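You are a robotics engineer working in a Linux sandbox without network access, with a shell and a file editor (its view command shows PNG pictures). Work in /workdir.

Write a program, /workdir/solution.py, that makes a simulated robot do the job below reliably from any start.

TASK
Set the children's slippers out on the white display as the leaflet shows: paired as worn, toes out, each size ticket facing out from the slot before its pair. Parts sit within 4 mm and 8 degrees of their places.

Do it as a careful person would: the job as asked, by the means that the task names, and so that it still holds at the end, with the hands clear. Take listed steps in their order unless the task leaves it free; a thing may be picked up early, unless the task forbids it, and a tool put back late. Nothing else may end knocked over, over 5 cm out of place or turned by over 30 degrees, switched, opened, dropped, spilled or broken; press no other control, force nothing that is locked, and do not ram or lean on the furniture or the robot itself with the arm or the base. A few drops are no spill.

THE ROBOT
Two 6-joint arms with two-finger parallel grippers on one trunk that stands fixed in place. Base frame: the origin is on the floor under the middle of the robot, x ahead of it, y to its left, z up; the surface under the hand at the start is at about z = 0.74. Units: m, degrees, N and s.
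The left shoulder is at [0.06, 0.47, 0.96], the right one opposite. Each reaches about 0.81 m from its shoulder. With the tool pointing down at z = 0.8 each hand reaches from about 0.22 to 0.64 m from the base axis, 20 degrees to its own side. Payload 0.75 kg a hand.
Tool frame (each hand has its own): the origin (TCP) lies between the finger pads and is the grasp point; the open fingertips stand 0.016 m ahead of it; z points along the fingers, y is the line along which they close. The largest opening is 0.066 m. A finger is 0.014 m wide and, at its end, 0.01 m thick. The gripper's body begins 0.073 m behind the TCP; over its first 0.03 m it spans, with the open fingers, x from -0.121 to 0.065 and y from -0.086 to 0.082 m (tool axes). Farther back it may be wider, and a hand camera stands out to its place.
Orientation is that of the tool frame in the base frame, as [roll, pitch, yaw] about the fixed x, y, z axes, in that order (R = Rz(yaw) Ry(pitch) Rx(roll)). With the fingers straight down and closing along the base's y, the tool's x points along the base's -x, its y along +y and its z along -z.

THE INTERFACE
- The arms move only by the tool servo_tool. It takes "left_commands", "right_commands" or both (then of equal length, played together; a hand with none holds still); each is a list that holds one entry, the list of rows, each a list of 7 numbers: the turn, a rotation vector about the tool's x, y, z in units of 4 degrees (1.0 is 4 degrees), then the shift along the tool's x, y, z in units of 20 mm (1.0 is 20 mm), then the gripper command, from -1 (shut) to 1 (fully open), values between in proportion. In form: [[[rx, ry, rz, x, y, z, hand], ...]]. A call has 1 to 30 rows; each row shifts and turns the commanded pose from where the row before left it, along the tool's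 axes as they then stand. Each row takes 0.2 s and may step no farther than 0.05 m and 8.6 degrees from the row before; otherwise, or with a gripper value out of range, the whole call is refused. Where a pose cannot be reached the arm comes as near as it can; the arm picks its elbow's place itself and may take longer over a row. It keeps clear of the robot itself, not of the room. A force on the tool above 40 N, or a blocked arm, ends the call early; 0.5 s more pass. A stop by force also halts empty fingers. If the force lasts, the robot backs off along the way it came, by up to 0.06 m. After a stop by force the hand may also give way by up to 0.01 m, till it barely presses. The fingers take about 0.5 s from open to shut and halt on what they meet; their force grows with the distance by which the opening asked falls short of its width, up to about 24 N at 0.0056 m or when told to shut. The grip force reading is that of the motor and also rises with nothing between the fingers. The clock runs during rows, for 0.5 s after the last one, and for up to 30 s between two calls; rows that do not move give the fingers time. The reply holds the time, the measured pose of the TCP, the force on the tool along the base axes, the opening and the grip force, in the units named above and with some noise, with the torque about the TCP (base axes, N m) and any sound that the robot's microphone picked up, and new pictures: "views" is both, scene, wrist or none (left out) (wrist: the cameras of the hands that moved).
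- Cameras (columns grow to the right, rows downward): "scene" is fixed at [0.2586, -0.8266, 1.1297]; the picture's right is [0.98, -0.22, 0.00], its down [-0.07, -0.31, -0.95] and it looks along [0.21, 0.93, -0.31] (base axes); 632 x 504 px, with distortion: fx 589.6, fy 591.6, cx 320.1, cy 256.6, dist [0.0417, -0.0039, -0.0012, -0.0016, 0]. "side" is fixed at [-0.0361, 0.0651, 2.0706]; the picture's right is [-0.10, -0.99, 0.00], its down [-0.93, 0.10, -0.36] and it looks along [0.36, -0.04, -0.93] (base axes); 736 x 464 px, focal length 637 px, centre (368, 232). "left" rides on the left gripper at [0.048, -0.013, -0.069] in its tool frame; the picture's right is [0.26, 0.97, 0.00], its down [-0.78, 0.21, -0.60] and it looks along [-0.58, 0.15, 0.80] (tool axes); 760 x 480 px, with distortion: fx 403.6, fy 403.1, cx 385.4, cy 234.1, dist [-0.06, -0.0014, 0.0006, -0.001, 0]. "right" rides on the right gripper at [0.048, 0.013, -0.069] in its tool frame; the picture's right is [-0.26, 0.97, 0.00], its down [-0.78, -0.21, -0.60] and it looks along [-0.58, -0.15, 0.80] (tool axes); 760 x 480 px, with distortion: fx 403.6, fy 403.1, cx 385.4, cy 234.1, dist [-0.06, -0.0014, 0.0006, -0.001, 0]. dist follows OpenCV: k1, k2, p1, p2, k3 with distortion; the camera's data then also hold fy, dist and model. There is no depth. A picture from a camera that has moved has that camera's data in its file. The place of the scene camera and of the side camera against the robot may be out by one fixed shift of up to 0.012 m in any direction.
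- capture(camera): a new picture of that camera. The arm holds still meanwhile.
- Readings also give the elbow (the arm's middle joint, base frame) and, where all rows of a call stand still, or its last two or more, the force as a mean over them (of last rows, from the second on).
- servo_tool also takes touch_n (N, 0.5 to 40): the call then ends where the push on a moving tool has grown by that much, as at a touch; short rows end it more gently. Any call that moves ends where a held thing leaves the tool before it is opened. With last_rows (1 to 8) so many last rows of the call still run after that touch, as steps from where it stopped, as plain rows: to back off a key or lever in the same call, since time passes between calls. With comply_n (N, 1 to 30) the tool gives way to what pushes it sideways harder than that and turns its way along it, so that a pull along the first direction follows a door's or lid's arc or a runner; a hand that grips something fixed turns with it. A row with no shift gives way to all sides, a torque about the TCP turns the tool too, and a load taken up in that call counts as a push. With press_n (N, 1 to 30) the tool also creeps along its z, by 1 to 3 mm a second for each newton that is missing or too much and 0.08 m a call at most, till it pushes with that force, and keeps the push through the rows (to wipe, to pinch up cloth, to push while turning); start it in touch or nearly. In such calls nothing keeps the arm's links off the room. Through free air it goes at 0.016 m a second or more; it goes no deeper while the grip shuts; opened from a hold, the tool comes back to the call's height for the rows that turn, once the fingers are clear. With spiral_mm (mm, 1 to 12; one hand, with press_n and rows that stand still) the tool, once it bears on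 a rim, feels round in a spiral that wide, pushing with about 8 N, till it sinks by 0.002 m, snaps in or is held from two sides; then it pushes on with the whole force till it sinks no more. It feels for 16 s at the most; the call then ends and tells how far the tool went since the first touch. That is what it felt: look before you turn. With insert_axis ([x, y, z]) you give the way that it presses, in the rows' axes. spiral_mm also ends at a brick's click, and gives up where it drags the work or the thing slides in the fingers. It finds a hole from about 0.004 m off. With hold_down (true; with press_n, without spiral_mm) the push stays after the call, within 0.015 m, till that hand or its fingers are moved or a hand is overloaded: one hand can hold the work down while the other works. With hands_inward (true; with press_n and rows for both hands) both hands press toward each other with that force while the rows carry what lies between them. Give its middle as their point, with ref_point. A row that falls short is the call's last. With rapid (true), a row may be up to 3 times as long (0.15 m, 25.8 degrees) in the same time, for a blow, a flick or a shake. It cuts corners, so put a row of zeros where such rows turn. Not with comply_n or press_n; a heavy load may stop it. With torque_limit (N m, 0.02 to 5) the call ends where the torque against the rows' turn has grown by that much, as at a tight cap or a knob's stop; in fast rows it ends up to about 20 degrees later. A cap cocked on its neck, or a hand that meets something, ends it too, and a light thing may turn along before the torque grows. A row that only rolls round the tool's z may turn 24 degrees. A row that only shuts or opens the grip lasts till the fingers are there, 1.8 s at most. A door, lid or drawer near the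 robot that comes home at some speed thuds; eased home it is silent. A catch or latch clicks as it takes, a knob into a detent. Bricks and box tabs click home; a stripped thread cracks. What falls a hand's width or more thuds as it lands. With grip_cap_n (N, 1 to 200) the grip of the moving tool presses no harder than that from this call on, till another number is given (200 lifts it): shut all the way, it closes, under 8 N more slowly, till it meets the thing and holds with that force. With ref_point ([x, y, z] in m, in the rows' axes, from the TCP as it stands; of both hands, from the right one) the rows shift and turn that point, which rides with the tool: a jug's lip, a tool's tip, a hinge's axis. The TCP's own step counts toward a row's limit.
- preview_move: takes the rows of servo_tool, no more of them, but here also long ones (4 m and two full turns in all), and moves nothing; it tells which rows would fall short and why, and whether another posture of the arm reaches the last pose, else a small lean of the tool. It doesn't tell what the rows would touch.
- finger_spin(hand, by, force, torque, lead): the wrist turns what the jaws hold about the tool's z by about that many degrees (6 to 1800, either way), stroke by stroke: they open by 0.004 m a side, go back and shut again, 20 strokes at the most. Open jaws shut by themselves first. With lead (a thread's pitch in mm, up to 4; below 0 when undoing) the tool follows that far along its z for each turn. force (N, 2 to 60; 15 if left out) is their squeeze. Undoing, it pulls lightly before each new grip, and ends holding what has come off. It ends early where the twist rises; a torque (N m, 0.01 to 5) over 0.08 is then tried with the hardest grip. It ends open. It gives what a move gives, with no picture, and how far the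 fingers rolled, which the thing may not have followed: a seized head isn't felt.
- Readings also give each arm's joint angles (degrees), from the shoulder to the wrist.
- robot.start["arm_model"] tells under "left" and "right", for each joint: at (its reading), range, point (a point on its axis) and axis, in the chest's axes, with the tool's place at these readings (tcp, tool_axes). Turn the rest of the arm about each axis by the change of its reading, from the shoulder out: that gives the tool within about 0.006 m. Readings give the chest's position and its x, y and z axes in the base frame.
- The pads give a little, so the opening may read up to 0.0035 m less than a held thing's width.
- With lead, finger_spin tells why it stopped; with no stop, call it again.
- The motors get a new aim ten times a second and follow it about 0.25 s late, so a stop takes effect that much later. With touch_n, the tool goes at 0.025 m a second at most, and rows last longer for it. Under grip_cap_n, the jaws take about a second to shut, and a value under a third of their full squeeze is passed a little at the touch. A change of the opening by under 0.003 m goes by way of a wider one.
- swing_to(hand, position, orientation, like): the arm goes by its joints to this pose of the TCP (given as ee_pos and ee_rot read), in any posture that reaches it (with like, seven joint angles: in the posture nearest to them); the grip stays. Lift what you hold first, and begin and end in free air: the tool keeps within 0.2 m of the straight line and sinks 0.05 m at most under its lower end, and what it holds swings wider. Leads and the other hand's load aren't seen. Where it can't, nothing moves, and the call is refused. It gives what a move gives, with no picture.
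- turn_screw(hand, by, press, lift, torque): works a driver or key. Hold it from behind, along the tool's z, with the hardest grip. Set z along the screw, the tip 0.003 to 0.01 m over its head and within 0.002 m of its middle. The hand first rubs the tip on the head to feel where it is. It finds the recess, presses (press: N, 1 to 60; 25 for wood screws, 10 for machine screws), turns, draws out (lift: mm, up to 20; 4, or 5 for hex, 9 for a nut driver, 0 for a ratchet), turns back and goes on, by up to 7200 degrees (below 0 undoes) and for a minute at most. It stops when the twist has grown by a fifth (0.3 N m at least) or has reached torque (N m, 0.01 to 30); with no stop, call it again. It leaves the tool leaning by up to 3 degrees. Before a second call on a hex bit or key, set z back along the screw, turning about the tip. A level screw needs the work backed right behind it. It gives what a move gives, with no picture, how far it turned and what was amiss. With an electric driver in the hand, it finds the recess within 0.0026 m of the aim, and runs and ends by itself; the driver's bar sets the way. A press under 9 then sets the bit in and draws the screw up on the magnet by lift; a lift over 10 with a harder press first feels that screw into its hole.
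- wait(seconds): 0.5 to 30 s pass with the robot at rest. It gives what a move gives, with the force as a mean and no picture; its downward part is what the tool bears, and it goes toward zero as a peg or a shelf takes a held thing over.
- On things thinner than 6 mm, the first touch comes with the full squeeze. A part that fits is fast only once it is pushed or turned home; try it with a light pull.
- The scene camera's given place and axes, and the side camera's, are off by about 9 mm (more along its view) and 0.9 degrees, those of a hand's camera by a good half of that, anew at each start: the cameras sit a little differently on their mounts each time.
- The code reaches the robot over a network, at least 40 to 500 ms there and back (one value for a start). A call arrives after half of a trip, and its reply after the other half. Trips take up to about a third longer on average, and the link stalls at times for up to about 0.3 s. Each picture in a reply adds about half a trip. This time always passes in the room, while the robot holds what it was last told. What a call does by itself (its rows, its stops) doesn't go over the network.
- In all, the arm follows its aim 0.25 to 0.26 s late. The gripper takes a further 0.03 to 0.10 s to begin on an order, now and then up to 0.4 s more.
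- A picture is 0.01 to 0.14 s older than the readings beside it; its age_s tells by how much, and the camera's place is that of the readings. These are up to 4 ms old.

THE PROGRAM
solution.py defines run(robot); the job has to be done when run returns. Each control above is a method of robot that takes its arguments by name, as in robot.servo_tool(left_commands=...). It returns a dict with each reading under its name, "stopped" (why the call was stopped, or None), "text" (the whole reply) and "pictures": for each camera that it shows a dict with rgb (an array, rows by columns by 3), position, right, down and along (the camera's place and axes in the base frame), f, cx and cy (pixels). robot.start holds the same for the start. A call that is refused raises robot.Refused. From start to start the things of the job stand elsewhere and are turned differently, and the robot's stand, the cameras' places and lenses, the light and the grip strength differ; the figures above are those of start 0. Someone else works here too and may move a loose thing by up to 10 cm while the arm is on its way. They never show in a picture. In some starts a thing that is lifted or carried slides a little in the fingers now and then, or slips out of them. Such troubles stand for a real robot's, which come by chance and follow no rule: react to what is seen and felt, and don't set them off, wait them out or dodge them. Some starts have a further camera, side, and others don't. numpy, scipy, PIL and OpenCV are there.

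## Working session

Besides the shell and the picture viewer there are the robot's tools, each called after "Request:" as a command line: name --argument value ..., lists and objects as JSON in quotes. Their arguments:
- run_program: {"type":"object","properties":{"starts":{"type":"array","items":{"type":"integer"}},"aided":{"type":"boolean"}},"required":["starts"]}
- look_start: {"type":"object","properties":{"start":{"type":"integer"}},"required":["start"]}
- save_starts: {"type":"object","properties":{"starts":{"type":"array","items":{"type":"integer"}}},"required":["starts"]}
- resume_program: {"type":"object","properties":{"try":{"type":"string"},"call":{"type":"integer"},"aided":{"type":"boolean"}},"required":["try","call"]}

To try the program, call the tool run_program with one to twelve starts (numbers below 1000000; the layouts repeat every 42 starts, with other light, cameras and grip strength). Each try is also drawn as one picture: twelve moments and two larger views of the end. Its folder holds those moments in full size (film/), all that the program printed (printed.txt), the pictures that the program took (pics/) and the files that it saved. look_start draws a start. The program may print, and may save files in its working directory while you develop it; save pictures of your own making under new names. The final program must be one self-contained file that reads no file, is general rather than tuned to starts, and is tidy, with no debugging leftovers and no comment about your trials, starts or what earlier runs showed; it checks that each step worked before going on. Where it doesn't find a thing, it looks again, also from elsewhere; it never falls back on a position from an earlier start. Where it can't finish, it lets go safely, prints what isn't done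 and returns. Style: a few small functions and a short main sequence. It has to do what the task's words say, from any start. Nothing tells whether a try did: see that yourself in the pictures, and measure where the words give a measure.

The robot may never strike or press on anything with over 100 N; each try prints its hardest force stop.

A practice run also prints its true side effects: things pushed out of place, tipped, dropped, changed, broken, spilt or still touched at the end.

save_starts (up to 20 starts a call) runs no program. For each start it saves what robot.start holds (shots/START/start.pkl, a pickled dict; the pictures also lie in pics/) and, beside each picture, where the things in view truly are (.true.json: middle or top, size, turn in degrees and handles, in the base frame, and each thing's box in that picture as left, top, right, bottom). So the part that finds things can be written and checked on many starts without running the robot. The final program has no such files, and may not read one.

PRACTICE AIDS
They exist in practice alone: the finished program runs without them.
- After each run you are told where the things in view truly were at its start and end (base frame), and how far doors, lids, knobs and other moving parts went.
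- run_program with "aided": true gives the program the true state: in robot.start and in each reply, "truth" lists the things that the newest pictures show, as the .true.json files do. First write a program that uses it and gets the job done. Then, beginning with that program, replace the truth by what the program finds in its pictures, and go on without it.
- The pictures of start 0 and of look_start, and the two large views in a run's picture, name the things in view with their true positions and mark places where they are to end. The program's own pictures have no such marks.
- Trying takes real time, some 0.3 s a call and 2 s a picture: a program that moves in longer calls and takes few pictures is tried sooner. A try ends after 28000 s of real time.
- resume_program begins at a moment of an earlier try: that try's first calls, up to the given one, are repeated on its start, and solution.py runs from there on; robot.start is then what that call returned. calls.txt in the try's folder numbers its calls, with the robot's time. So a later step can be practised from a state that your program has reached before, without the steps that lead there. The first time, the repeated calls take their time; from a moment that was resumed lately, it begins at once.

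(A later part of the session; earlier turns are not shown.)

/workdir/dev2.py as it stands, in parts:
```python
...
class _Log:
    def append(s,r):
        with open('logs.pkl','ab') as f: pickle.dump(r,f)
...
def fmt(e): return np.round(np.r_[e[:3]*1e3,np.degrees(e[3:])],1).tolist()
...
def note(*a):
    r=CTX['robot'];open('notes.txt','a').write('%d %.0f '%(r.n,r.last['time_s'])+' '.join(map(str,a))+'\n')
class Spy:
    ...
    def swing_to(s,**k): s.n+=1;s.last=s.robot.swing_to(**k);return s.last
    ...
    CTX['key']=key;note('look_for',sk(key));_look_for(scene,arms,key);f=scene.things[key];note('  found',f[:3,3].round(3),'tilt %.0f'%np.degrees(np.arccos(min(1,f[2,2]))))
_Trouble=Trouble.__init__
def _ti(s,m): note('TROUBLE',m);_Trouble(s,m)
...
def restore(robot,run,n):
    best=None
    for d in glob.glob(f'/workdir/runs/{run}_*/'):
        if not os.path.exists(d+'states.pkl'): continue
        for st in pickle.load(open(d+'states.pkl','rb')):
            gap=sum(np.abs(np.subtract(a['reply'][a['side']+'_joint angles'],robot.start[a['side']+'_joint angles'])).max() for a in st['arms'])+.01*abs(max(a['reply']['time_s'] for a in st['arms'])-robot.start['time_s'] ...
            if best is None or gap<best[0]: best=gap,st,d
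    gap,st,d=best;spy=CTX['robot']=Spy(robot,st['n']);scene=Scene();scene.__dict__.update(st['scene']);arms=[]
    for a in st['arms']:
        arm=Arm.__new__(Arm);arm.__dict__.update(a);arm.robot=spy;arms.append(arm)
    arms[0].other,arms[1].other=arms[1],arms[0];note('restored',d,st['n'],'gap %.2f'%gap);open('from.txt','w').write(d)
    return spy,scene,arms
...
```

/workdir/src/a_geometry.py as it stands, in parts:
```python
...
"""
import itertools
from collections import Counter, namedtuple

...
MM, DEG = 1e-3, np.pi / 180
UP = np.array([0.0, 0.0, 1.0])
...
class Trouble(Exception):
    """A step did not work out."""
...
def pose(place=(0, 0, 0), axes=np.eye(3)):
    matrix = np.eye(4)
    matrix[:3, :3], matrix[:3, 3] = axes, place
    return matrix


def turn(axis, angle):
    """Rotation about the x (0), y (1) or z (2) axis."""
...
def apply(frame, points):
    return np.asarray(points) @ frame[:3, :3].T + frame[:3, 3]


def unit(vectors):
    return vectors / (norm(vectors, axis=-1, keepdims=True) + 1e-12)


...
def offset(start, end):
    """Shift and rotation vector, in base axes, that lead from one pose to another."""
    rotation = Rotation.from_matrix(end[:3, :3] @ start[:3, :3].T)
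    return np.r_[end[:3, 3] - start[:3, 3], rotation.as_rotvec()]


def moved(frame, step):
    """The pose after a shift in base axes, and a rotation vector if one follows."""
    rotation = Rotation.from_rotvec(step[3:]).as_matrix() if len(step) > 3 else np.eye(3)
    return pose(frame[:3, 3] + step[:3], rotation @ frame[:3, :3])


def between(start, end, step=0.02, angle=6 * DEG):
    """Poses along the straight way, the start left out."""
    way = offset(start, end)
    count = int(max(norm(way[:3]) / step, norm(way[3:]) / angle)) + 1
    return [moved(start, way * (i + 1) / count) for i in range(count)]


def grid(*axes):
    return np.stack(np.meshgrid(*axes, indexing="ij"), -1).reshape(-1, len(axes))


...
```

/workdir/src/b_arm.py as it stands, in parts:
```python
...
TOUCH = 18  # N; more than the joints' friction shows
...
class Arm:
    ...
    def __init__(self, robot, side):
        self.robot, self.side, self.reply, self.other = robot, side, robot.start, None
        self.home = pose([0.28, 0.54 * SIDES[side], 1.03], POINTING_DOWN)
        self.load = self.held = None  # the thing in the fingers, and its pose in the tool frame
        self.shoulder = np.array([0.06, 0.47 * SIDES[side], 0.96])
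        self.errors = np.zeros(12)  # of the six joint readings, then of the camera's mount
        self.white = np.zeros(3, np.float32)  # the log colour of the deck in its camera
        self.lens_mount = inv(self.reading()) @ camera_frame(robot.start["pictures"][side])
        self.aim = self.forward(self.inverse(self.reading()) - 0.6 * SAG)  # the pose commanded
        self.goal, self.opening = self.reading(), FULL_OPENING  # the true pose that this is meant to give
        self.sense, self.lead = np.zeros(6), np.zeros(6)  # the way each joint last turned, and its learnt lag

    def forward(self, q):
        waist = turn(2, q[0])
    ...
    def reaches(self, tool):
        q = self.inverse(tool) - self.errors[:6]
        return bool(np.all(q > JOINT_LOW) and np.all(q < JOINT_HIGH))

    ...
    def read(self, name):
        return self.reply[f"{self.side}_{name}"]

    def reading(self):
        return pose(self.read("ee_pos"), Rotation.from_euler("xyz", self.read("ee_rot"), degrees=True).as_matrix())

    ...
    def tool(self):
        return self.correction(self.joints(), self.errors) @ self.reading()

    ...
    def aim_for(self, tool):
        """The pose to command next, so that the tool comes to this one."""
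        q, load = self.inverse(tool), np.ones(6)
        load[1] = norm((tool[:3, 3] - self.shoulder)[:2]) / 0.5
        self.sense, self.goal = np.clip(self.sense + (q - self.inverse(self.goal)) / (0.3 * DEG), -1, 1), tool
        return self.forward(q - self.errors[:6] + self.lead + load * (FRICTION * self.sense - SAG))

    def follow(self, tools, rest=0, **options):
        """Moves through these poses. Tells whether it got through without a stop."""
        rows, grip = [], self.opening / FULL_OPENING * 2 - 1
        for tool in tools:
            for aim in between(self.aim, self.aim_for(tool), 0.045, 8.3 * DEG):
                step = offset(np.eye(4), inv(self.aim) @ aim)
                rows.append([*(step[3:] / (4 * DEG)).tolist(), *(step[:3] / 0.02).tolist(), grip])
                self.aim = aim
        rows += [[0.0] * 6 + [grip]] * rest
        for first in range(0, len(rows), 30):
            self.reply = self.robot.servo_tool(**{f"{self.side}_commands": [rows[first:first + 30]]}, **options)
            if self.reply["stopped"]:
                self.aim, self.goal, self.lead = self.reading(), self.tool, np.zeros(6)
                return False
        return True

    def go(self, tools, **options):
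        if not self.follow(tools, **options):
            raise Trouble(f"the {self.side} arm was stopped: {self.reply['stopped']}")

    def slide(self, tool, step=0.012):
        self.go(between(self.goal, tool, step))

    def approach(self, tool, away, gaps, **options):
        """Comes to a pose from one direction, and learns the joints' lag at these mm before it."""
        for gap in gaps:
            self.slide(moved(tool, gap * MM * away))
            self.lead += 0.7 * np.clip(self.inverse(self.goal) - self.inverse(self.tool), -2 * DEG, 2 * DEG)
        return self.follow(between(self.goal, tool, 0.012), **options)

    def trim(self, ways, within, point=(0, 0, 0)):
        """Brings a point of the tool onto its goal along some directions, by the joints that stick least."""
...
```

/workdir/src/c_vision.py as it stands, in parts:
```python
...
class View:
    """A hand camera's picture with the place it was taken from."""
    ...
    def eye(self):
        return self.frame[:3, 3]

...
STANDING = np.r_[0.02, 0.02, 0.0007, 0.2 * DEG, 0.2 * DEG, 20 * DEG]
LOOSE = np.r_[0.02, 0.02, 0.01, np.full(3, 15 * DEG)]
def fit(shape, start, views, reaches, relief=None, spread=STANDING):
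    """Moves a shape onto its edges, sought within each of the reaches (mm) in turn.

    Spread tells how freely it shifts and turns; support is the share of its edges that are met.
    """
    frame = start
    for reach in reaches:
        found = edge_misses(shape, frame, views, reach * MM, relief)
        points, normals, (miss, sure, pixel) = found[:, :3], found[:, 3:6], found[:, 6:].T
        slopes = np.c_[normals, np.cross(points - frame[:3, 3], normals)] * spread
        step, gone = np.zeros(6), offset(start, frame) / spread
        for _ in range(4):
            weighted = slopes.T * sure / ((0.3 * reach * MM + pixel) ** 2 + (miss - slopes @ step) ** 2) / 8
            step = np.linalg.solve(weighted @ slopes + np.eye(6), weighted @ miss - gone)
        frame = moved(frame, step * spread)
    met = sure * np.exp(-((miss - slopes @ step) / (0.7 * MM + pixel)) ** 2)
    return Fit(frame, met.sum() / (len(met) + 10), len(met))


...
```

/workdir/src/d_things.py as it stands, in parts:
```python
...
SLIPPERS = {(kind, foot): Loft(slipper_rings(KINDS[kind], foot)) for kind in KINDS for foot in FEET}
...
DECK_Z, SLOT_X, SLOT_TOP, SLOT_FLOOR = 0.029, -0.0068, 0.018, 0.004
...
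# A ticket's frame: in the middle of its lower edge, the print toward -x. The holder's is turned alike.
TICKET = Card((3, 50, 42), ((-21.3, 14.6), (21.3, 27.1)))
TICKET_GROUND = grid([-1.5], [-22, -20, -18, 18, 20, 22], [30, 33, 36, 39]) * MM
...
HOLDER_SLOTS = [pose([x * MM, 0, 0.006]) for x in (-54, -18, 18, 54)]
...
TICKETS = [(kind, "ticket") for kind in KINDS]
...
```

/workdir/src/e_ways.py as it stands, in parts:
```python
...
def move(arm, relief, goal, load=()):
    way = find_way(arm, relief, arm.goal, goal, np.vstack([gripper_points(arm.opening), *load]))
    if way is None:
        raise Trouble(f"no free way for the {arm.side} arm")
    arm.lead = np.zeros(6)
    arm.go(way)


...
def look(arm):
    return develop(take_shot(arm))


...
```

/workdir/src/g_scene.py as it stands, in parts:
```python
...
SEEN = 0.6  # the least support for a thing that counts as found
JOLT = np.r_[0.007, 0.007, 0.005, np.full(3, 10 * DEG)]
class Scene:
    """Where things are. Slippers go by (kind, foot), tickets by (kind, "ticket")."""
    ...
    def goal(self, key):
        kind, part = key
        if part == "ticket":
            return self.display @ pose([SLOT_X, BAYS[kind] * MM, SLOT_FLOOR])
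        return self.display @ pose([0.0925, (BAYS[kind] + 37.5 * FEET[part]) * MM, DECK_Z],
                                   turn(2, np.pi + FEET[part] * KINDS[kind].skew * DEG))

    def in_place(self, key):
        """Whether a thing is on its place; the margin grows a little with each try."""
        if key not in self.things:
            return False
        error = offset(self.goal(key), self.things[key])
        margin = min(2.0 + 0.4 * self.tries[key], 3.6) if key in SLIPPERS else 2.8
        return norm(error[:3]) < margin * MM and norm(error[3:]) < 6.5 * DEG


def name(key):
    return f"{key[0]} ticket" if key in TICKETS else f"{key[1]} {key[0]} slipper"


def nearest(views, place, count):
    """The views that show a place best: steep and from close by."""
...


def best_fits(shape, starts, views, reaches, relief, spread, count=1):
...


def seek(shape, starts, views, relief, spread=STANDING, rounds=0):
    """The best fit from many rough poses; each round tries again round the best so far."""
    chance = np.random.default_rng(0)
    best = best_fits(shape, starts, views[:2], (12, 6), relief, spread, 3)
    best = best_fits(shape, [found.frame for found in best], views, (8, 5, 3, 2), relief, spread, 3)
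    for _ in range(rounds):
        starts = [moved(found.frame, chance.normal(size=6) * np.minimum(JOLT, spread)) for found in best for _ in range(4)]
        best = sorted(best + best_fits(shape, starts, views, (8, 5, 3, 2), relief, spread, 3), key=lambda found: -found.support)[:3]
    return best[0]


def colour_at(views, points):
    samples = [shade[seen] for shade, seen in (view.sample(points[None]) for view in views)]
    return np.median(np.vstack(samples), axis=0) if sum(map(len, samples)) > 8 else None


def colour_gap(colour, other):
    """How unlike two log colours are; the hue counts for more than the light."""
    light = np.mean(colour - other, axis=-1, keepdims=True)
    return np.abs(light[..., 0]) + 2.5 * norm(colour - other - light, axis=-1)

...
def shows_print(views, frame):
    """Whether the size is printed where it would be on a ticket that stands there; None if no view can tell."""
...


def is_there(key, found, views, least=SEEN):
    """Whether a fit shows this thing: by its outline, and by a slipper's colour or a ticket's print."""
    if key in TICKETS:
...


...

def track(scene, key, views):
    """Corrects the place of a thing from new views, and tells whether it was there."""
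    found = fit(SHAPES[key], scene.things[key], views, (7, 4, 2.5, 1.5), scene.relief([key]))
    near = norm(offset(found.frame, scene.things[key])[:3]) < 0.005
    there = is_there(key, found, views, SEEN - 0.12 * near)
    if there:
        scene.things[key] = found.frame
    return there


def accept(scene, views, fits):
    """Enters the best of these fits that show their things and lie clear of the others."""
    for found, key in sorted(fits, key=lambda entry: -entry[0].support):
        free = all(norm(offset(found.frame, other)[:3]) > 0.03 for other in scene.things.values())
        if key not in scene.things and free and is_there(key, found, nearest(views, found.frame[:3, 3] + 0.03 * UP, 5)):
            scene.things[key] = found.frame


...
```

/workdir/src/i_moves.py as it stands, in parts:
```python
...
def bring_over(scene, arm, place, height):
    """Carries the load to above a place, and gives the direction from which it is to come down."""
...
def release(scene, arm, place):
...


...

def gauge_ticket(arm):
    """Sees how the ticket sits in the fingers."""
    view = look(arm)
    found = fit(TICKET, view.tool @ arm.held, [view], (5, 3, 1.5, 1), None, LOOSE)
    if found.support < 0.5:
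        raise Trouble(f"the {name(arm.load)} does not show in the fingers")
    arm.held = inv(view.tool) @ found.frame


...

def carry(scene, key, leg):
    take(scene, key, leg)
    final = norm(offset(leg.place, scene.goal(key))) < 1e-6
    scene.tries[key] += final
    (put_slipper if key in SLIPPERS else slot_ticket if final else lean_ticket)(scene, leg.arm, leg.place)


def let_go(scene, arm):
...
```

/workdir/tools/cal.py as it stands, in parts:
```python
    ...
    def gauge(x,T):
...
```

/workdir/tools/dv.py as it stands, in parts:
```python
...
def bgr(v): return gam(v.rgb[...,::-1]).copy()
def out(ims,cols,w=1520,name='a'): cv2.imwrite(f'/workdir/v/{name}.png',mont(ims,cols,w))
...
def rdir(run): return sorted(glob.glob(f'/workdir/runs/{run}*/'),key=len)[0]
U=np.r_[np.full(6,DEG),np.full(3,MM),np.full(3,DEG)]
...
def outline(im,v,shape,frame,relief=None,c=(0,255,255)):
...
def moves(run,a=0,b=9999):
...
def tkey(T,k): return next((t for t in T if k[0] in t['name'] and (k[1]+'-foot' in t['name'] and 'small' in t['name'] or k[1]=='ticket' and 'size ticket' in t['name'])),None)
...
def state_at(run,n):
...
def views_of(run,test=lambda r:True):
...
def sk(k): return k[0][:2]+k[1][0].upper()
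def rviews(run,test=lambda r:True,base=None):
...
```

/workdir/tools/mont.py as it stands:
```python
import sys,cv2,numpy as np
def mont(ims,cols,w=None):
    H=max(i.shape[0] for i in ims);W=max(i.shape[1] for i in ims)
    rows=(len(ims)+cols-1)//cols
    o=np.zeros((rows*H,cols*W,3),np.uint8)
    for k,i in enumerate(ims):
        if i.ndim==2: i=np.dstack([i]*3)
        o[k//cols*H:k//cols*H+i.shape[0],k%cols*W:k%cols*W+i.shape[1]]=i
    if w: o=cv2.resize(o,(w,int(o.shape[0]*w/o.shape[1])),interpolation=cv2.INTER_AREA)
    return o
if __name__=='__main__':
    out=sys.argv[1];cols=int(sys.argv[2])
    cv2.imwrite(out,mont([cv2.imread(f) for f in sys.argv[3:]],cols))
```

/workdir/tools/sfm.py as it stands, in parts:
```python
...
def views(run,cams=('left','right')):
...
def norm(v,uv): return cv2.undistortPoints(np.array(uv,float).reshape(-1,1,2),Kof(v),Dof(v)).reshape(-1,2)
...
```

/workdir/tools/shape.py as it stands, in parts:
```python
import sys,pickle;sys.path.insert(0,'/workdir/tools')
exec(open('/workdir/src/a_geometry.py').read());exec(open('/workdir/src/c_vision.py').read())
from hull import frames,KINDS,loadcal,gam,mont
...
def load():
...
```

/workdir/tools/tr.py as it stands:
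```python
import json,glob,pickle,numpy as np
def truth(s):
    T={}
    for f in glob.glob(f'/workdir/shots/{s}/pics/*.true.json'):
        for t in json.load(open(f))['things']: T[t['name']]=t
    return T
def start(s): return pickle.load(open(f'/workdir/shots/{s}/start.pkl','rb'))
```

```bash
cd /workdir; grep -h "plain \[" runs/023_start0/printed.txt | head -1; python3 - <<'E'
exec(open('/workdir/tools/dv.py').read())
moves('023_start0',376,426)
M=pickle.load(open(rdir('023_start0')+'moves.pkl','rb'))
for m in M:
    if m['n'] in(420,436): print(m['text'][-700:])
E
```

```text
  plain [1.4, -0.8, -5.9, 0.2, 0.1, -0.7] [2.0, -0.1, -2.3] stopped in row 4 (right hand): the force on the tool changed by as much as was asked; the commanded pose now lies on the row's line, as far along as the tool got
376 r 813.6 4 goal [ 560.1 -332.3  845.3] err [-1.4  1.6  1.7  0.1  0.1  0.3] lead [0. 0. 0. 0. 0. 0.] F [-0.2, 0.2, 2.8] 0.0608 
377 r 814.8 2 goal [ 560.1 -332.3  822.3] err [ 0.1  1.7  2.3  0.3 -0.1 -0.1] lead [0. 0. 0. 0. 0. 0.] F [0.9, 1.4, 3.7] 0.0608 
378 r 816.1 2 goal [ 560.1 -332.3  805.3] err [ 0.1  1.1  1.4  0.1 -0.1  0.1] lead [-0.1  0.2  0.1 -0.3 -0.1  0.1] F [-0.2, 0.2, 3.3] 0.0608 
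379 r 817.6 2 goal [ 560.1 -332.4  790.3] err [ 0.7  1.3  0.9  0.1 -0.1  0.1] lead [-0.1  0.3  0.1 -0.4 -0.1  0.1] F [0.5, 0.5, 3.5] 0.0608 
380 r 818.6 1 goal [ 560.1 -332.4  790.3] err [ 0.1  0.8  0.   0.1 -0.1  0.1] lead [-0.2  0.3  0.1 -0.4  0.1  0.1] F [1.4, 0.9, 2.4] 0.0608 
381 r 820.3 0 goal - err [ 560.4 -333.1  789.8] lead [-0.2  0.3  0.1 -0.4  0.1  0.1] F [-0.3, -1.3, 1.4] 0.0491 
382 r 824.7 17 goal [ 504.1 -157.4  831.7] err [-1.7  3.5  4.1  0.5 -0.2  0.2] lead [0. 0. 0. 0. 0. 0.] F [1.4, 1.0, 2.9] 0.0491 
384 r 826.3 1 goal [ 503.7 -157.9  822.5] err [-0.   0.1  3.1  0.2 -0.3  0.1] lead [0. 0. 0. 0. 0. 0.] F [0.1, 0.0, 2.5] 0.0491 
385 r 827.7 1 goal [ 503.7 -157.9  813.5] err [-0.8 -1.1 -1.4  0.   0.2 -0.3] lead [-0.   0.3 -0.2  0.1  0.1 -0. ] F [-3.7, -2.9, 1.9] 0.0491 
386 r 828.8 1 goal [ 503.7 -157.9  806.5] err [-1.3 -0.9 -0.6 -0.1  0.4 -0.2] lead [ 0.   0.3 -0.4  0.   0.1 -0.2] F [-3.6, -3.5, 1.5] 0.0491 
387 r 829.8 1 goal [ 503.7 -157.9  806.5] err [-0.   0.5 -0.4  0.2  0.   0.1] lead [-0.   0.3 -0.4 -0.  -0.2 -0.2] F [-2.1, -1.3, 1.2] 0.0491 
388 r 830.9 1 goal [ 503.7 -157.9  806.5] err [ 0.1  0.5 -0.5  0.2  0.   0.1] lead [-0.   0.3 -0.4 -0.  -0.1 -0.2] F [-2.6, -2.2, 2.3] 0.0491 
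389 r 831.9 1 goal [ 503.7 -157.9  806.5] err [ 0.8 -0.4 -1.  -0.  -0.2  0. ] lead [-0.1  0.3 -0.4 -0.  -0.  -0.2] F [-3.3, -2.4, 1.5] 0.0491 
390 r 833.0 1 goal [ 503.7 -157.9  806.5] err [ 0.7 -0.7 -1.7 -0.  -0.2 -0.1] lead [-0.   0.3 -0.4 -0.   0.1 -0.2] F [-4.0, -3.4, 2.1] 0.0491 
391 r 834.0 1 goal [ 503.7 -157.9  806.5] err [ 0.7 -0.6 -1.7 -0.  -0.2  0. ] lead [ 0.1  0.3 -0.4  0.   0.1 -0.2] F [-2.4, -3.1, 1.4] 0.0491 
392 r 835.1 1 goal [ 503.7 -157.9  806.5] err [-0.1  1.  -1.9 -0.  -0.2  0. ] lead [ 0.1  0.3 -0.4  0.1  0.2 -0.2] F [-3.8, -4.5, 1.7] 0.0491 
394 r 837.7 4 goal [ 503.7 -157.9  795.5] err [ 1.5 -0.9  1.1  0.2  0.1 -0.7] lead [0. 0. 0. 0. 0. 0.] F [2.0, -0.1, -2.3] 0.0491 stopped in row 4 (right hand): the force on the tool changed
396 r 840.0 4 goal [ 505.1 -158.7  836.6] err [-0.1  4.  10.5  0.  -0.6  0.5] lead [0. 0. 0. 0. 0. 0.] F [0.6, 0.1, -5.1] 0.0491 
398 r 843.4 7 goal [ 506.7 -157.4  829.6] err [-0.7  2.  -1.2  0.2 -0.3  0.1] lead [0. 0. 0. 0. 0. 0.] F [0.6, 0.8, 1.5] 0.0491 
400 r 845.0 1 goal [ 504.7 -157.1  820.8] err [-0.6  1.8 -0.4  0.1  0.  -0.3] lead [0. 0. 0. 0. 0. 0.] F [1.0, 0.9, 2.8] 0.0491 
401 r 846.1 1 goal [ 504.7 -157.1  811.8] err [-1.4  1.2  0.6 -0.  -0.1  0.1] lead [-0.2 -0.1  0.2  0.  -0.1 -0.4] F [0.6, 1.5, 2.6] 0.0491 
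402 r 847.1 1 goal [ 504.7 -157.1  804.8] err [-0.5  0.2 -0.1 -0.1 -0.1  0.1] lead [-0.3 -0.   0.1  0.1 -0.1 -0.6] F [1.1, 0.5, 1.9] 0.0491 
404 r 849.4 4 goal [ 504.7 -157.1  793.8] err [-0.5 -0.7 -0.9  0.  -0.1 -0. ] lead [-0.3 -0.   0.1  0.1 -0.1 -0.6] F [1.9, 0.5, 3.1] 0.0491 
406 r 851.6 4 goal [ 504.7 -157.1  833.8] err [-1.6 -0.5 -3.  -0.4  0.4  0.1] lead [-0.3 -0.   0.1  0.1 -0.1 -0.6] F [0.4, 1.0, -4.5] 0.0491 
408 r 855.4 9 goal [ 508.7 -158.6  828.5] err [-0.3 -0.1  2.   0.1  0.1  0.3] lead [0. 0. 0. 0. 0. 0.] F [1.4, 0.9, 3.0] 0.0491 
410 r 857.0 1 goal [ 506.  -157.6  822.1] err [-1.4  0.1 -2.6  0.   0.5 -0.3] lead [0. 0. 0. 0. 0. 0.] F [7.6, 6.3, -2.7] 0.0491 
411 r 858.2 1 goal [ 506.  -157.6  813.1] err [-0.4 -0.9  0.7 -0.2 -0.1  0.2] lead [-0.  -0.2  0.  -0.2 -0.1 -0.1] F [-2.1, -1.2, 2.7] 0.0491 
412 r 859.2 1 goal [ 506.  -157.6  806.1] err [-0.4 -0.7 -0.1 -0.1  0.   0.1] lead [-0.  -0.1 -0.1 -0.  -0.2 -0.1] F [-2.6, -0.8, 2.0] 0.0491 
413 r 860.3 1 goal [ 506.  -157.6  806.1] err [-0.3 -0.6 -0.7 -0.1 -0.1  0.1] lead [-0.  -0.1 -0.1 -0.  -0.3 -0.1] F [-1.4, -1.8, 1.9] 0.0491 
414 r 861.4 1 goal [ 506.  -157.6  806.1] err [-0.4 -0.6 -0.9 -0.1 -0.1  0.1] lead [ 0.  -0.1 -0.1 -0.  -0.4 -0.1] F [-2.3, -1.5, 2.1] 0.0491 
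415 r 862.4 1 goal [ 506.  -157.6  806.1] err [ 0.5  0.9 -0.8  0.1 -0.4 -0. ] lead [ 0.  -0.1 -0.1 -0.  -0.5 -0.1] F [0.4, 0.2, 1.6] 0.0491 
416 r 863.5 1 goal [ 506.  -157.6  806.1] err [ 0.6  1.1 -0.9  0.1 -0.5 -0. ] lead [ 0.  -0.1 -0.1 -0.  -0.3 -0.1] F [0.7, 0.0, 1.9] 0.0491 
417 r 864.5 1 goal [ 506.  -157.6  806.1] err [ 0.5  1.  -1.2  0.1 -0.5 -0. ] lead [ 0.  -0.1 -0.1 -0.  -0.  -0.1] F [1.8, 1.3, 1.4] 0.0491 
418 r 865.6 1 goal [ 506.  -157.6  806.1] err [-1.3  1.1 -1.7  0.1  0.   0.1] lead [-0.  -0.1 -0.1  0.   0.2 -0.1] F [-2.2, -0.7, 1.3] 0.0491 
420 r 885.2 0 goal - err [ 504.8 -157.   787.1] lead [-0.  -0.1 -0.1  0.   0.2 -0.1] F [-5.1, -6.4, 7.3] 0.0491 
422 r 887.5 4 goal [ 504.8 -157.   827.1] err [-6.7 11.5 -1.5  0.6  0.6  1.6] lead [-0.  -0.1 -0.1  0.   0.2 -0.1] F [0.5, 0.8, -4.5] 0.0491 
424 r 891.5 10 goal [ 501.1 -154.6  832.9] err [-0.5  0.6  0.   0.2 -0.  -0.1] lead [0. 0. 0. 0. 0. 0.] F [1.1, 0.7, 2.3] 0.0491 
426 r 893.3 2 goal [ 502.4 -156.5  825.3] err [-1.4 -0.4 -2.6 -0.3 -0.1 -0.1] lead [0. 0. 0. 0. 0. 0.] F [6.2, 6.7, -3.8] 0.0491 
e: 0.0
left_joint angles: [-17.4, -23.9, 0.0, 119.1, -0.2, 82.7, -20.0]
left_elbow: [-0.0049, 0.4513, 1.2573]
right_ee_pos: [0.506, -0.1645, 0.7877]
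right_ee_rot: [-179.7, 15.3, -177.0]
right_ft_force: [-5.1, -6.4, 7.3]
right_mean force: [-0.53, -0.32, 7.77]
right_moment: [-0.31, -0.04, -0.17]
right_grip_width: 0.0491
right_grasp_force: 18.9
right_joint angles: [37.7, 42.0, 0.0, 80.9, -12.6, 45.4, 42.7]
right_elbow: [0.2564, -0.3185, 1.1417]
right joints allow a turn about the tool's z of: [130.0, -210.0]
the right tool went since the first touch: [-0.0019, 0.0011, -0.0008]
chest position: [-0.0002, 0.0001, 0.9601]
chest axes: [[1.0, 0.0, 0.0002], [0.0, 1.0, 0.0001], [-0.0002, -0.0001, 1.0]]
ght_ee_pos: [0.5023, -0.164, 0.7874]
right_ee_rot: [-176.5, 23.4, -176.7]
right_ft_force: [0.2, 0.4, 3.2]
right_mean force: [-0.04, 0.12, 7.26]
right_moment: [0.24, 0.14, 0.12]
right_grip_width: 0.0491
right_grasp_force: 18.8
right_joint angles: [40.9, 40.2, 0.0, 86.6, -27.0, 39.6, 57.2]
right_elbow: [0.2428, -0.3133, 1.1505]
right joints allow a turn about the tool's z of: [110.0, -230.0]
the right tool went since the first touch: [-0.0014, 0.004, -0.0138]
chest position: [-0.0001, 0.0001, 0.9601]
chest axes: [[1.0, 0.0, 0.0002], [0.0, 1.0, 0.0], [-0.0002, 0.0, 1.0]]
stopped in row 3 (right hand): it sank and bears again, or is held from two sides; the commanded pose is now the measured one
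```

```bash
cd /workdir
python3 - <<'E'
p='src/b_arm.py';s=open(p).read()
s=s.replace('''        self.sense, self.lead = np.zeros(6), np.zeros(6)  # the way each joint last turned, and its learnt lag
''','''        self.sense, self.lead = np.zeros(6), np.zeros(6)  # the way each joint last turned, and its learnt lag
        self.adrift = False  # whether the robot has changed the commanded pose by itself
''')
s=s.replace('''            if self.reply["stopped"]:
                self.aim, self.goal, self.lead = self.reading(), self.tool, np.zeros(6)
                return False
        return True
''','''            if self.reply["stopped"] or "press_n" in options:
                self.aim, self.adrift = self.aim_for(self.tool), True
                return False
        return True

    def realign(self):
        """Sets the commanded pose anew where it is no longer known; the hand is in free air."""
        if self.adrift:
            angles = Rotation.from_matrix(self.aim[:3, :3]).as_euler("xyz", degrees=True)
            with contextlib.suppress(self.robot.Refused):
                self.reply = self.robot.swing_to(hand=self.side, position=self.aim[:3, 3].tolist(),
                                                 orientation=angles.tolist(), like=list(self.read("joint angles")))
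                self.adrift = False
''')
open(p,'w').write(s)
p='src/a_geometry.py';s=open(p).read()
s=s.replace("import itertools\n","import contextlib\nimport itertools\n")
open(p,'w').write(s)
p='src/e_ways.py';s=open(p).read()
s=s.replace('''    arm.lead = np.zeros(6)
    arm.go(way)''','''    arm.realign()
    arm.lead = np.zeros(6)
    arm.go(way)''')
open(p,'w').write(s)
p='src/d_things.py';s=open(p).read()
s=s.replace("((-21.3, 14.6), (21.3, 27.1))","((-21.3, 14.7), (21.3, 26.85))")
open(p,'w').write(s)
p='src/g_scene.py';s=open(p).read()
a=s.index('def seek');b=s.index('def colour_at')
s=s[:a]+'''def seek(shape, starts, views, relief, spread=STANDING, rounds=0):
    """The best fit from many rough poses; each round tries again round the best so far."""
    chance, scale = np.random.default_rng(0), 0.45 if shape is TICKET else 1
    coarse, fine = scale * np.array([12, 6]), scale * np.array([8, 5, 3, 2])
    best = best_fits(shape, starts, views[:2], coarse, relief, spread, 3)
    best = best_fits(shape, [found.frame for found in best], views, fine, relief, spread, 3)
    for _ in range(rounds):
        starts = [moved(found.frame, chance.normal(size=6) * np.minimum(scale * JOLT, spread)) for found in best for _ in range(4)]
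        best = sorted(best + best_fits(shape, starts, views, fine, relief, spread, 3), key=lambda found: -found.support)[:3]
    return best[0]


def ticket_near(frame, views, relief):
    """The best fit of a ticket that may have slid and tipped a little from this pose."""
    starts = [frame @ pose([x, 0, z + 0.029], turn(1, tip)) @ pose([0, 0, -0.029])
              for x, z, tip in grid((-0.005, 0, 0.005), (-0.005, 0, 0.005), (-0.16, 0, 0.16))]
    return seek(TICKET, starts, views, relief, LOOSE, 3)


'''+s[b:]
a=s.index('def track');b=s.index('def accept')
s=s[:a]+'''def track(scene, key, views):
    """Corrects the place of a thing from new views, and tells whether it was there."""
    frame, relief = scene.things[key], scene.relief([key])
    found = ticket_near(frame, views, relief) if key in TICKETS else fit(SLIPPERS[key], frame, views, (7, 4, 2.5, 1.5), relief)
    there = is_there(key, found, views, SEEN - 0.12 * (norm(offset(frame, found.frame)[:3]) < 0.005))
    if there:
        scene.things[key] = found.frame
    return there


'''+s[b:]
s=s.replace('''        margin = min(2.0 + 0.4 * self.tries[key], 3.6) if key in SLIPPERS else 2.8
        return norm(error[:3]) < margin * MM and norm(error[3:]) < 6.5 * DEG''','''        shift, angle = (min(2.0 + 0.4 * self.tries[key], 3.6), 6) if key in SLIPPERS else (3.5, 10)
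        return norm(error[:3]) < shift * MM and norm(error[3:]) < angle * DEG''')
s=s.replace('''"""Whether a thing is on its place; the margin grows a little with each try."""''','''"""Whether a thing is on its place; a slipper's margin grows with each try, a ticket is aligned by its slot."""''')
open(p,'w').write(s)
p='src/i_moves.py';s=open(p).read()
a=s.index('def gauge_ticket');b=s.index('def carry')
s=s[:a]+'''def gauge_ticket(scene, arm):
    """Sees how the ticket sits in the fingers, and gives its pose."""
    view = look(arm)
    found = ticket_near(view.tool @ arm.held, [view], scene.relief([arm.load]))
    if found.support < SEEN:
        raise Trouble(f"the {name(arm.load)} does not show in the fingers")
    arm.held = inv(view.tool) @ found.frame
    return found.frame


def go_along_tray(scene, arm, place):
    """Carries a ticket low over the empty tray instead of over the slippers."""
    for end in (arm.goal @ arm.held, place):
        y = np.clip(apply(inv(scene.tray), end[:3, 3])[1], -0.33, 0.33)
        via = pose(apply(scene.tray, [0.04, y, 0.06]), place[:3, :3])
        if arm.reaches(via @ inv(arm.held)):
            bring_over(scene, arm, via, 0)


def lean_ticket(scene, arm, place):
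    bring_over(scene, arm, moved(place, np.array([-0.005, 0, 0])), 0.045)
    gauge_ticket(scene, arm)
    arm.approach(moved(place @ inv(arm.held), 0.004 * UP), unit(np.array([-0.2, 0, 1])), (22, 8))
    arm.trim(np.eye(3)[:1], 0.0007, arm.held[:3, 3])
    arm.follow([moved(arm.goal, -((arm.tool @ arm.held - place)[2, 3] + 0.001) * UP)], touch_n=TOUCH)
    release(scene, arm, place)


def is_slotted(scene, arm, mouth):
    x, y, z = apply(inv(mouth), gauge_ticket(scene, arm)[:3, 3])
    return np.hypot(x, y) < 0.0035 and z < -0.006


def slot_ticket(scene, arm, place):
    """Lowers the ticket into its slot; where it comes to bear on the rim, feels round for the slot."""
    mouth = moved(place, (SLOT_TOP - SLOT_FLOOR) * UP)
    for _ in range(5):
        bring_over(scene, arm, mouth, 0.035)
        gauge_ticket(scene, arm)
        arm.approach(moved(mouth @ inv(arm.held), 0.004 * UP), UP, (18, 8))
        arm.trim(np.eye(3)[:2], 0.0007, arm.held[:3, 3])
        arm.follow(between(arm.goal, moved(arm.goal, -0.014 * UP), 0.004), touch_n=8)
        if is_slotted(scene, arm, mouth):
            return release(scene, arm, place)
        arm.follow([], rest=3, press_n=5, spiral_mm=4, insert_axis=(-arm.aim[2, :3]).tolist())
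        if is_slotted(scene, arm, mouth):
            return release(scene, arm, place)
        arm.slide(moved(arm.goal, 0.035 * UP))
    raise Trouble(f"the {name(arm.load)} does not go into its slot")


'''+s[b:]
s=s.replace('''    scene.tries[key] += final
''','''    scene.tries[key] += final
    if key in TICKETS:
        go_along_tray(scene, leg.arm, leg.place)
''')
open(p,'w').write(s)
p='dev2.py';s=open(p).read()
s=s.replace("_Trouble=Trouble.__init__",'''_gauge=gauge_ticket
def gauge_ticket(scene,arm):
    h=arm.held;f=_gauge(scene,arm);m=moved(scene.goal(arm.load),.014*UP)
    note('    gauge slip',fmt(offset(arm.tool@h,arm.tool@arm.held)),*(['mouth',fmt(offset(m,f))] if norm(offset(m,f)[:3])<.03 else []),(arm.reply['stopped'] or '')[30:70]);return f
_Trouble=Trouble.__init__''')
s=s.replace("arm.__dict__.update(a);arm.robot=spy","arm.adrift=False;arm.__dict__.update(a);arm.robot=spy")
open(p,'w').write(s)
E
cat > /tmp/a.py <<'E'
exec(open('/workdir/tools/dv.py').read())
for r,k,vd,sd,h in pickle.load(open('/workdir/gauge.pkl','rb')):
    v=View.__new__(View);v.__dict__.update(vd);sc=Scene();sc.__dict__.update(sd);rel=sc.relief([k]);h=inv(h)
    t=tkey(v.r['truth'],k);t0=time.time()
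    f=ticket_near(v.tool@h,[v],rel)
    c=lambda f:apply(f.frame,[0,0,.021])
    print(r,v.r['n'],sk(k),'%.2f'%f.support,((c(f)-t['centre'])*1e3).round(1),'tilt %.0f'%np.degrees(np.arccos(f.frame[2,2])),t['tilt'],'%.1fs'%(time.time()-t0))
for run in ['022_start0','022_start17','022_start21','022_start36']:
    for v in views_of(run,lambda r:r['tag'] in('inspect',) and r['key'] in TICKETS):
        sc,A=state_at(run,v.r['n']-1);k=v.r['key'];b=sc.things[k];t=tkey(v.r['truth'],k)
        ok=track(sc,k,[v]);print(run,v.r['n'],sk(k),ok,(offset(b,sc.things[k])/U[6:]).round(1),t['tilt'])
E
python3 /tmp/a.py
```

```text
023 383 grT 0.89 [-0.4  4.3  1.1] tilt 2 0 1.0s
023 393 grT 0.90 [-1.   3.8  1.3] tilt 3 3 1.1s
023 395 grT 0.87 [-1.4  4.4  2.5] tilt 3 4 1.2s
023 399 grT 0.91 [-0.6  3.6  0.6] tilt 3 4 1.3s
023 403 grT 0.91 [-0.5  3.5  1.2] tilt 0 2 1.3s
023 405 grT 0.90 [-0.5  3.9  1.5] tilt 1 2 1.2s
023 409 grT 0.83 [-0.4  4.4  0.9] tilt 9 10 1.4s
023 419 grT 0.91 [-0.9  4.1  1.2] tilt 4 5 1.3s
023 421 grT 0.91 [-1.1  3.6  0.3] tilt 0 1 1.2s
023 425 grT 0.89 [-0.2  4.   1.3] tilt 14 14 1.3s
023 435 grT 0.88 [-0.5  3.7  0.3] tilt 8 8 1.3s
023 437 grT 0.90 [-0.7  4.   0.5] tilt 6 5 1.2s
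023 441 grT 0.89 [-0.9  4.2  0.8] tilt 6 5 1.3s
023 449 grT 0.91 [-0.6  3.5  1.2] tilt 3 4 1.3s
023 451 grT 0.91 [-0.8  3.7  0.4] tilt 5 6 1.1s
023 455 grT 0.90 [-1.2  4.5  0.7] tilt 6 8 1.3s
023 460 grT 0.90 [-0.3  3.8  1.2] tilt 3 2 1.3s
023 462 grT 0.87 [ 0.5  3.6 -0.6] tilt 1 1 1.1s
023 466 grT 0.91 [-1.   4.1  1.3] tilt 5 6 1.2s
023 475 grT 0.90 [-0.4  4.2  1.1] tilt 3 2 0.9s
023 477 grT 0.90 [-1.1  4.1  0.9] tilt 3 2 1.0s
023 481 grT 0.88 [-0.2  4.   1.3] tilt 9 8 1.1s
023 490 grT 0.90 [-0.6  4.2  1.4] tilt 4 2 1.1s
023 492 grT 0.90 [-1.3  3.7  1.2] tilt 4 3 1.3s
023 496 grT 0.91 [-1.1  4.   1.1] tilt 3 1 1.3s
023 506 grT 0.90 [-0.9  3.4  0.7] tilt 3 1 1.3s
023 508 grT 0.92 [-0.7  4.2  1.2] tilt 3 2 0.9s
0 386 puT 0.92 [-3.   3.8  0.8] tilt 13 14 1.2s
0 568 grT 0.91 [-0.4  4.5  0.9] tilt 4 3 1.3s
0 748 piT 0.93 [-2.9  3.7  0.3] tilt 12 14 1.2s
0 916 blT 0.87 [-1.8  3.7 -0.6] tilt 2 1 1.1s
17 422 puT 0.93 [ 7.7  2.8 -0.6] tilt 12 14 1.1s
17 649 grT 0.91 [8.2 2.7 0.5] tilt 2 1 1.3s
17 794 piT 0.93 [ 7.8  2.5 -0.1] tilt 13 14 1.1s
17 959 blT 0.94 [8.3 3.2 0.5] tilt 2 1 1.0s
21 528 puT 0.91 [ 0.2 -1.2  0.4] tilt 13 14 1.0s
21 763 grT 0.89 [-0.4 -1.3 -0.4] tilt 1 0 1.2s
21 937 piT 0.92 [ 0.  -0.8  0.3] tilt 10 10 0.9s
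21 1182 blT 0.90 [-0.2 -0.6  0.4] tilt 16 18 0.8s
36 508 puT 0.93 [ 1.9 -3.4  0.5] tilt 12 14 0.9s
36 722 grT 0.91 [ 0.3 -4.6 -0. ] tilt 1 0 1.0s
36 921 piT 0.92 [ 1.7 -3.7  0.4] tilt 9 11 0.8s
36 1126 blT 0.91 [ 1.6 -3.9 -0.4] tilt 5 3 0.8s
32 426 puT 0.94 [ 7.4  5.8 -0.2] tilt 13 14 1.0s
32 586 grT 0.90 [10.1  6.8  0.3] tilt 4 2 1.1s
32 734 piT 0.93 [ 7.3  5.6 -0.2] tilt 9 11 0.8s
32 892 blT 0.93 [8.  6.5 0.5] tilt 1 1 0.9s
022_start0 375 puT True [ 0.7 -0.2  0.9 -0.2  0.1 -1.6] 0
022_start0 555 grT True [-0.5 -0.5  0.8 -1.2 -3.7 -1.5] 3
022_start0 737 piT True [-1.5 -0.1 -0.3  0.4 -0.1  0.7] 0
022_start0 757 piT True [ 13.   -1.4 -11.3   1.7 -10.6   1.5] 90
022_start0 904 blT True [-2.2 -1.  -0.9 -0.1  0.7  0.4] 0
022_start17 413 puT True [0.2 0.6 0.4 0.1 0.1 0.4] 0
022_start17 639 grT True [ 1.4  0.   0.4 -0.4 -0.8 -0.1] 0
022_start17 786 piT True [ 1.8  0.6  0.8 -0.1 -0.5  0.8] 0
022_start17 803 piT False [0. 0. 0. 0. 0. 0.] 90
022_start17 946 blT True [ 0.7  0.4  0.7 -0.3 -0.2  0.2] 0
022_start21 520 puT True [ 1.3  1.2  1.9  0.6  0.1 -0. ] 0
022_start21 537 puT True [ -9.5  -1.3  -9.3  -6.4 -19.8  -1.8] 55
022_start21 755 grT True [ 0.2  0.3  1.3 -0.1  0.  -0.2] 0
022_start21 929 piT True [-0.9  0.3  1.6 -0.6 -3.7 -0. ] 3
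022_start21 946 piT False [0. 0. 0. 0. 0. 0.] 90
022_start21 1173 blT True [-1.1  1.   0.9  0.   3.   0.9] 3
022_start21 1191 blT True [ 32.2  -7.2   2.9 -12.7 -51.3  -0.4] 86
022_start36 498 puT True [-0.7 -0.5  1.3 -0.6 -0.  -0.6] 0
022_start36 517 puT True [ -9.1  -0.5  -9.8  -5.6 -15.1  -1.2] 55
022_start36 714 grT True [ 0.8 -0.4  2.2  0.  -0.7  0.3] 0
022_start36 913 piT True [-1.1  0.1  2.1 -0.8 -3.   0.6] 3
022_start36 930 piT False [0. 0. 0. 0. 0. 0.] 90
022_start36 1118 blT True [-2.9  0.8  1.4  0.  -2.7  1.1] 3
```

```bash
cd /workdir; cat > /tmp/a.py <<'E'
exec(open('/workdir/tools/dv.py').read())
for run in ['022_start0','022_start17','022_start21','022_start36','022_start32','022_start11']:
    o=[]
    for v in views_of(run,lambda r:r['tag'] in('inspect',) and r['key'] in TICKETS):
        sc,A=state_at(run,v.r['n']-1);k=v.r['key'];b=sc.things[k];t=tkey(v.r['truth'],k)
        f=ticket_near(b,[v],sc.relief([k]));o.append('%s%s:%.2f'%(sk(k),'!' if t['tilt']>20 else '',f.support))
    print(run,*o)
    L=[v for v in views_of(run,lambda r:r['tag']=='survey')];sc,A=state_at(run,100);o=[]
    for s in HOLDER_SLOTS:
        st=sc.holder@s;near=nearest([view for view in L if apply(inv(st), view.eye)[0] < -0.04], st[:3, 3] + 0.035 * UP, 4)
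        f=fit(TICKET,st,near,(4,2.5,1.5),sc.relief(TICKETS));o.append('%.2f %s'%(f.support,shows_print(near,f.frame)))
    print('   survey',o)
E
python3 /tmp/a.py
```

```text
022_start0 puT:0.93 grT:0.92 piT:0.85 piT!:0.78 blT:0.94
   survey ['0.90 True', '0.93 True', '0.81 True', '0.95 True']
022_start17 puT:0.94 grT:0.93 piT:0.92 piT!:0.70 blT:0.93
   survey ['0.91 True', '0.94 True', '0.88 True', '0.94 True']
022_start21 puT:0.92 puT!:0.78 grT:0.92 piT:0.88 piT!:0.62 blT:0.93 blT!:0.69
   survey ['0.89 True', '0.93 True', '0.82 True', '0.93 True']
022_start36 puT:0.93 puT!:0.75 grT:0.92 piT:0.90 piT!:0.75 blT:0.86
   survey ['0.93 True', '0.93 True', '0.85 True', '0.86 True']
022_start32 puT:0.94 grT:0.94 piT:0.90 blT:0.90
   survey ['0.92 True', '0.92 True', '0.78 True', '0.94 True']
022_start11 puT:0.93 grT:0.94
   survey ['0.93 True', '0.94 True', '0.84 True', '0.92 True']
```

```bash
cd /workdir; sed -i 's|/ (0.7 \* MM + pixel)) \*\* 2)|/ (min(0.7, reach ** 2 / 5) * MM + pixel)) ** 2)|' src/c_vision.py; grep -n "met = " src/c_vision.py; python3 /tmp/a.py; cat > /tmp/b.py <<'E'
exec(open('/workdir/tools/dv.py').read())
ims=[]
for run in ['022_start0','022_start21','022_start36']:
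    for v in views_of(run,lambda r:r['tag'] in('inspect',) and r['key'] in TICKETS):
        sc,A=state_at(run,v.r['n']-1);k=v.r['key'];b=sc.things[k];t=tkey(v.r['truth'],k)
        if t['tilt']<20: continue
        rel=sc.relief([k]);f=ticket_near(b,[v],rel);im=bgr(v);outline(im,v,TICKET,f.frame,rel);ims.append(im[:300,200:600])
out(ims,3,name='t23d')
E
python3 /tmp/b.py
```

```text
170:    met = sure * np.exp(-((miss - slopes @ step) / (min(0.7, reach ** 2 / 5) * MM + pixel)) ** 2)
022_start0 puT:0.91 grT:0.89 piT:0.82 piT!:0.76 blT:0.91
   survey ['0.88 True', '0.91 True', '0.79 True', '0.94 True']
022_start17 puT:0.92 grT:0.92 piT:0.90 piT!:0.62 blT:0.92
   survey ['0.90 True', '0.92 True', '0.86 True', '0.92 True']
022_start21 puT:0.90 puT!:0.70 grT:0.89 piT:0.85 piT!:0.67 blT:0.90 blT!:0.64
   survey ['0.87 True', '0.91 True', '0.80 True', '0.92 True']
022_start36 puT:0.91 puT!:0.73 grT:0.90 piT:0.88 piT!:0.72 blT:0.84
   survey ['0.91 True', '0.92 True', '0.82 True', '0.83 True']
022_start32 puT:0.92 grT:0.92 piT:0.86 blT:0.87
   survey ['0.90 True', '0.90 True', '0.75 True', '0.92 True']
022_start11 puT:0.92 grT:0.92
   survey ['0.91 True', '0.93 True', '0.82 True', '0.90 True']
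```

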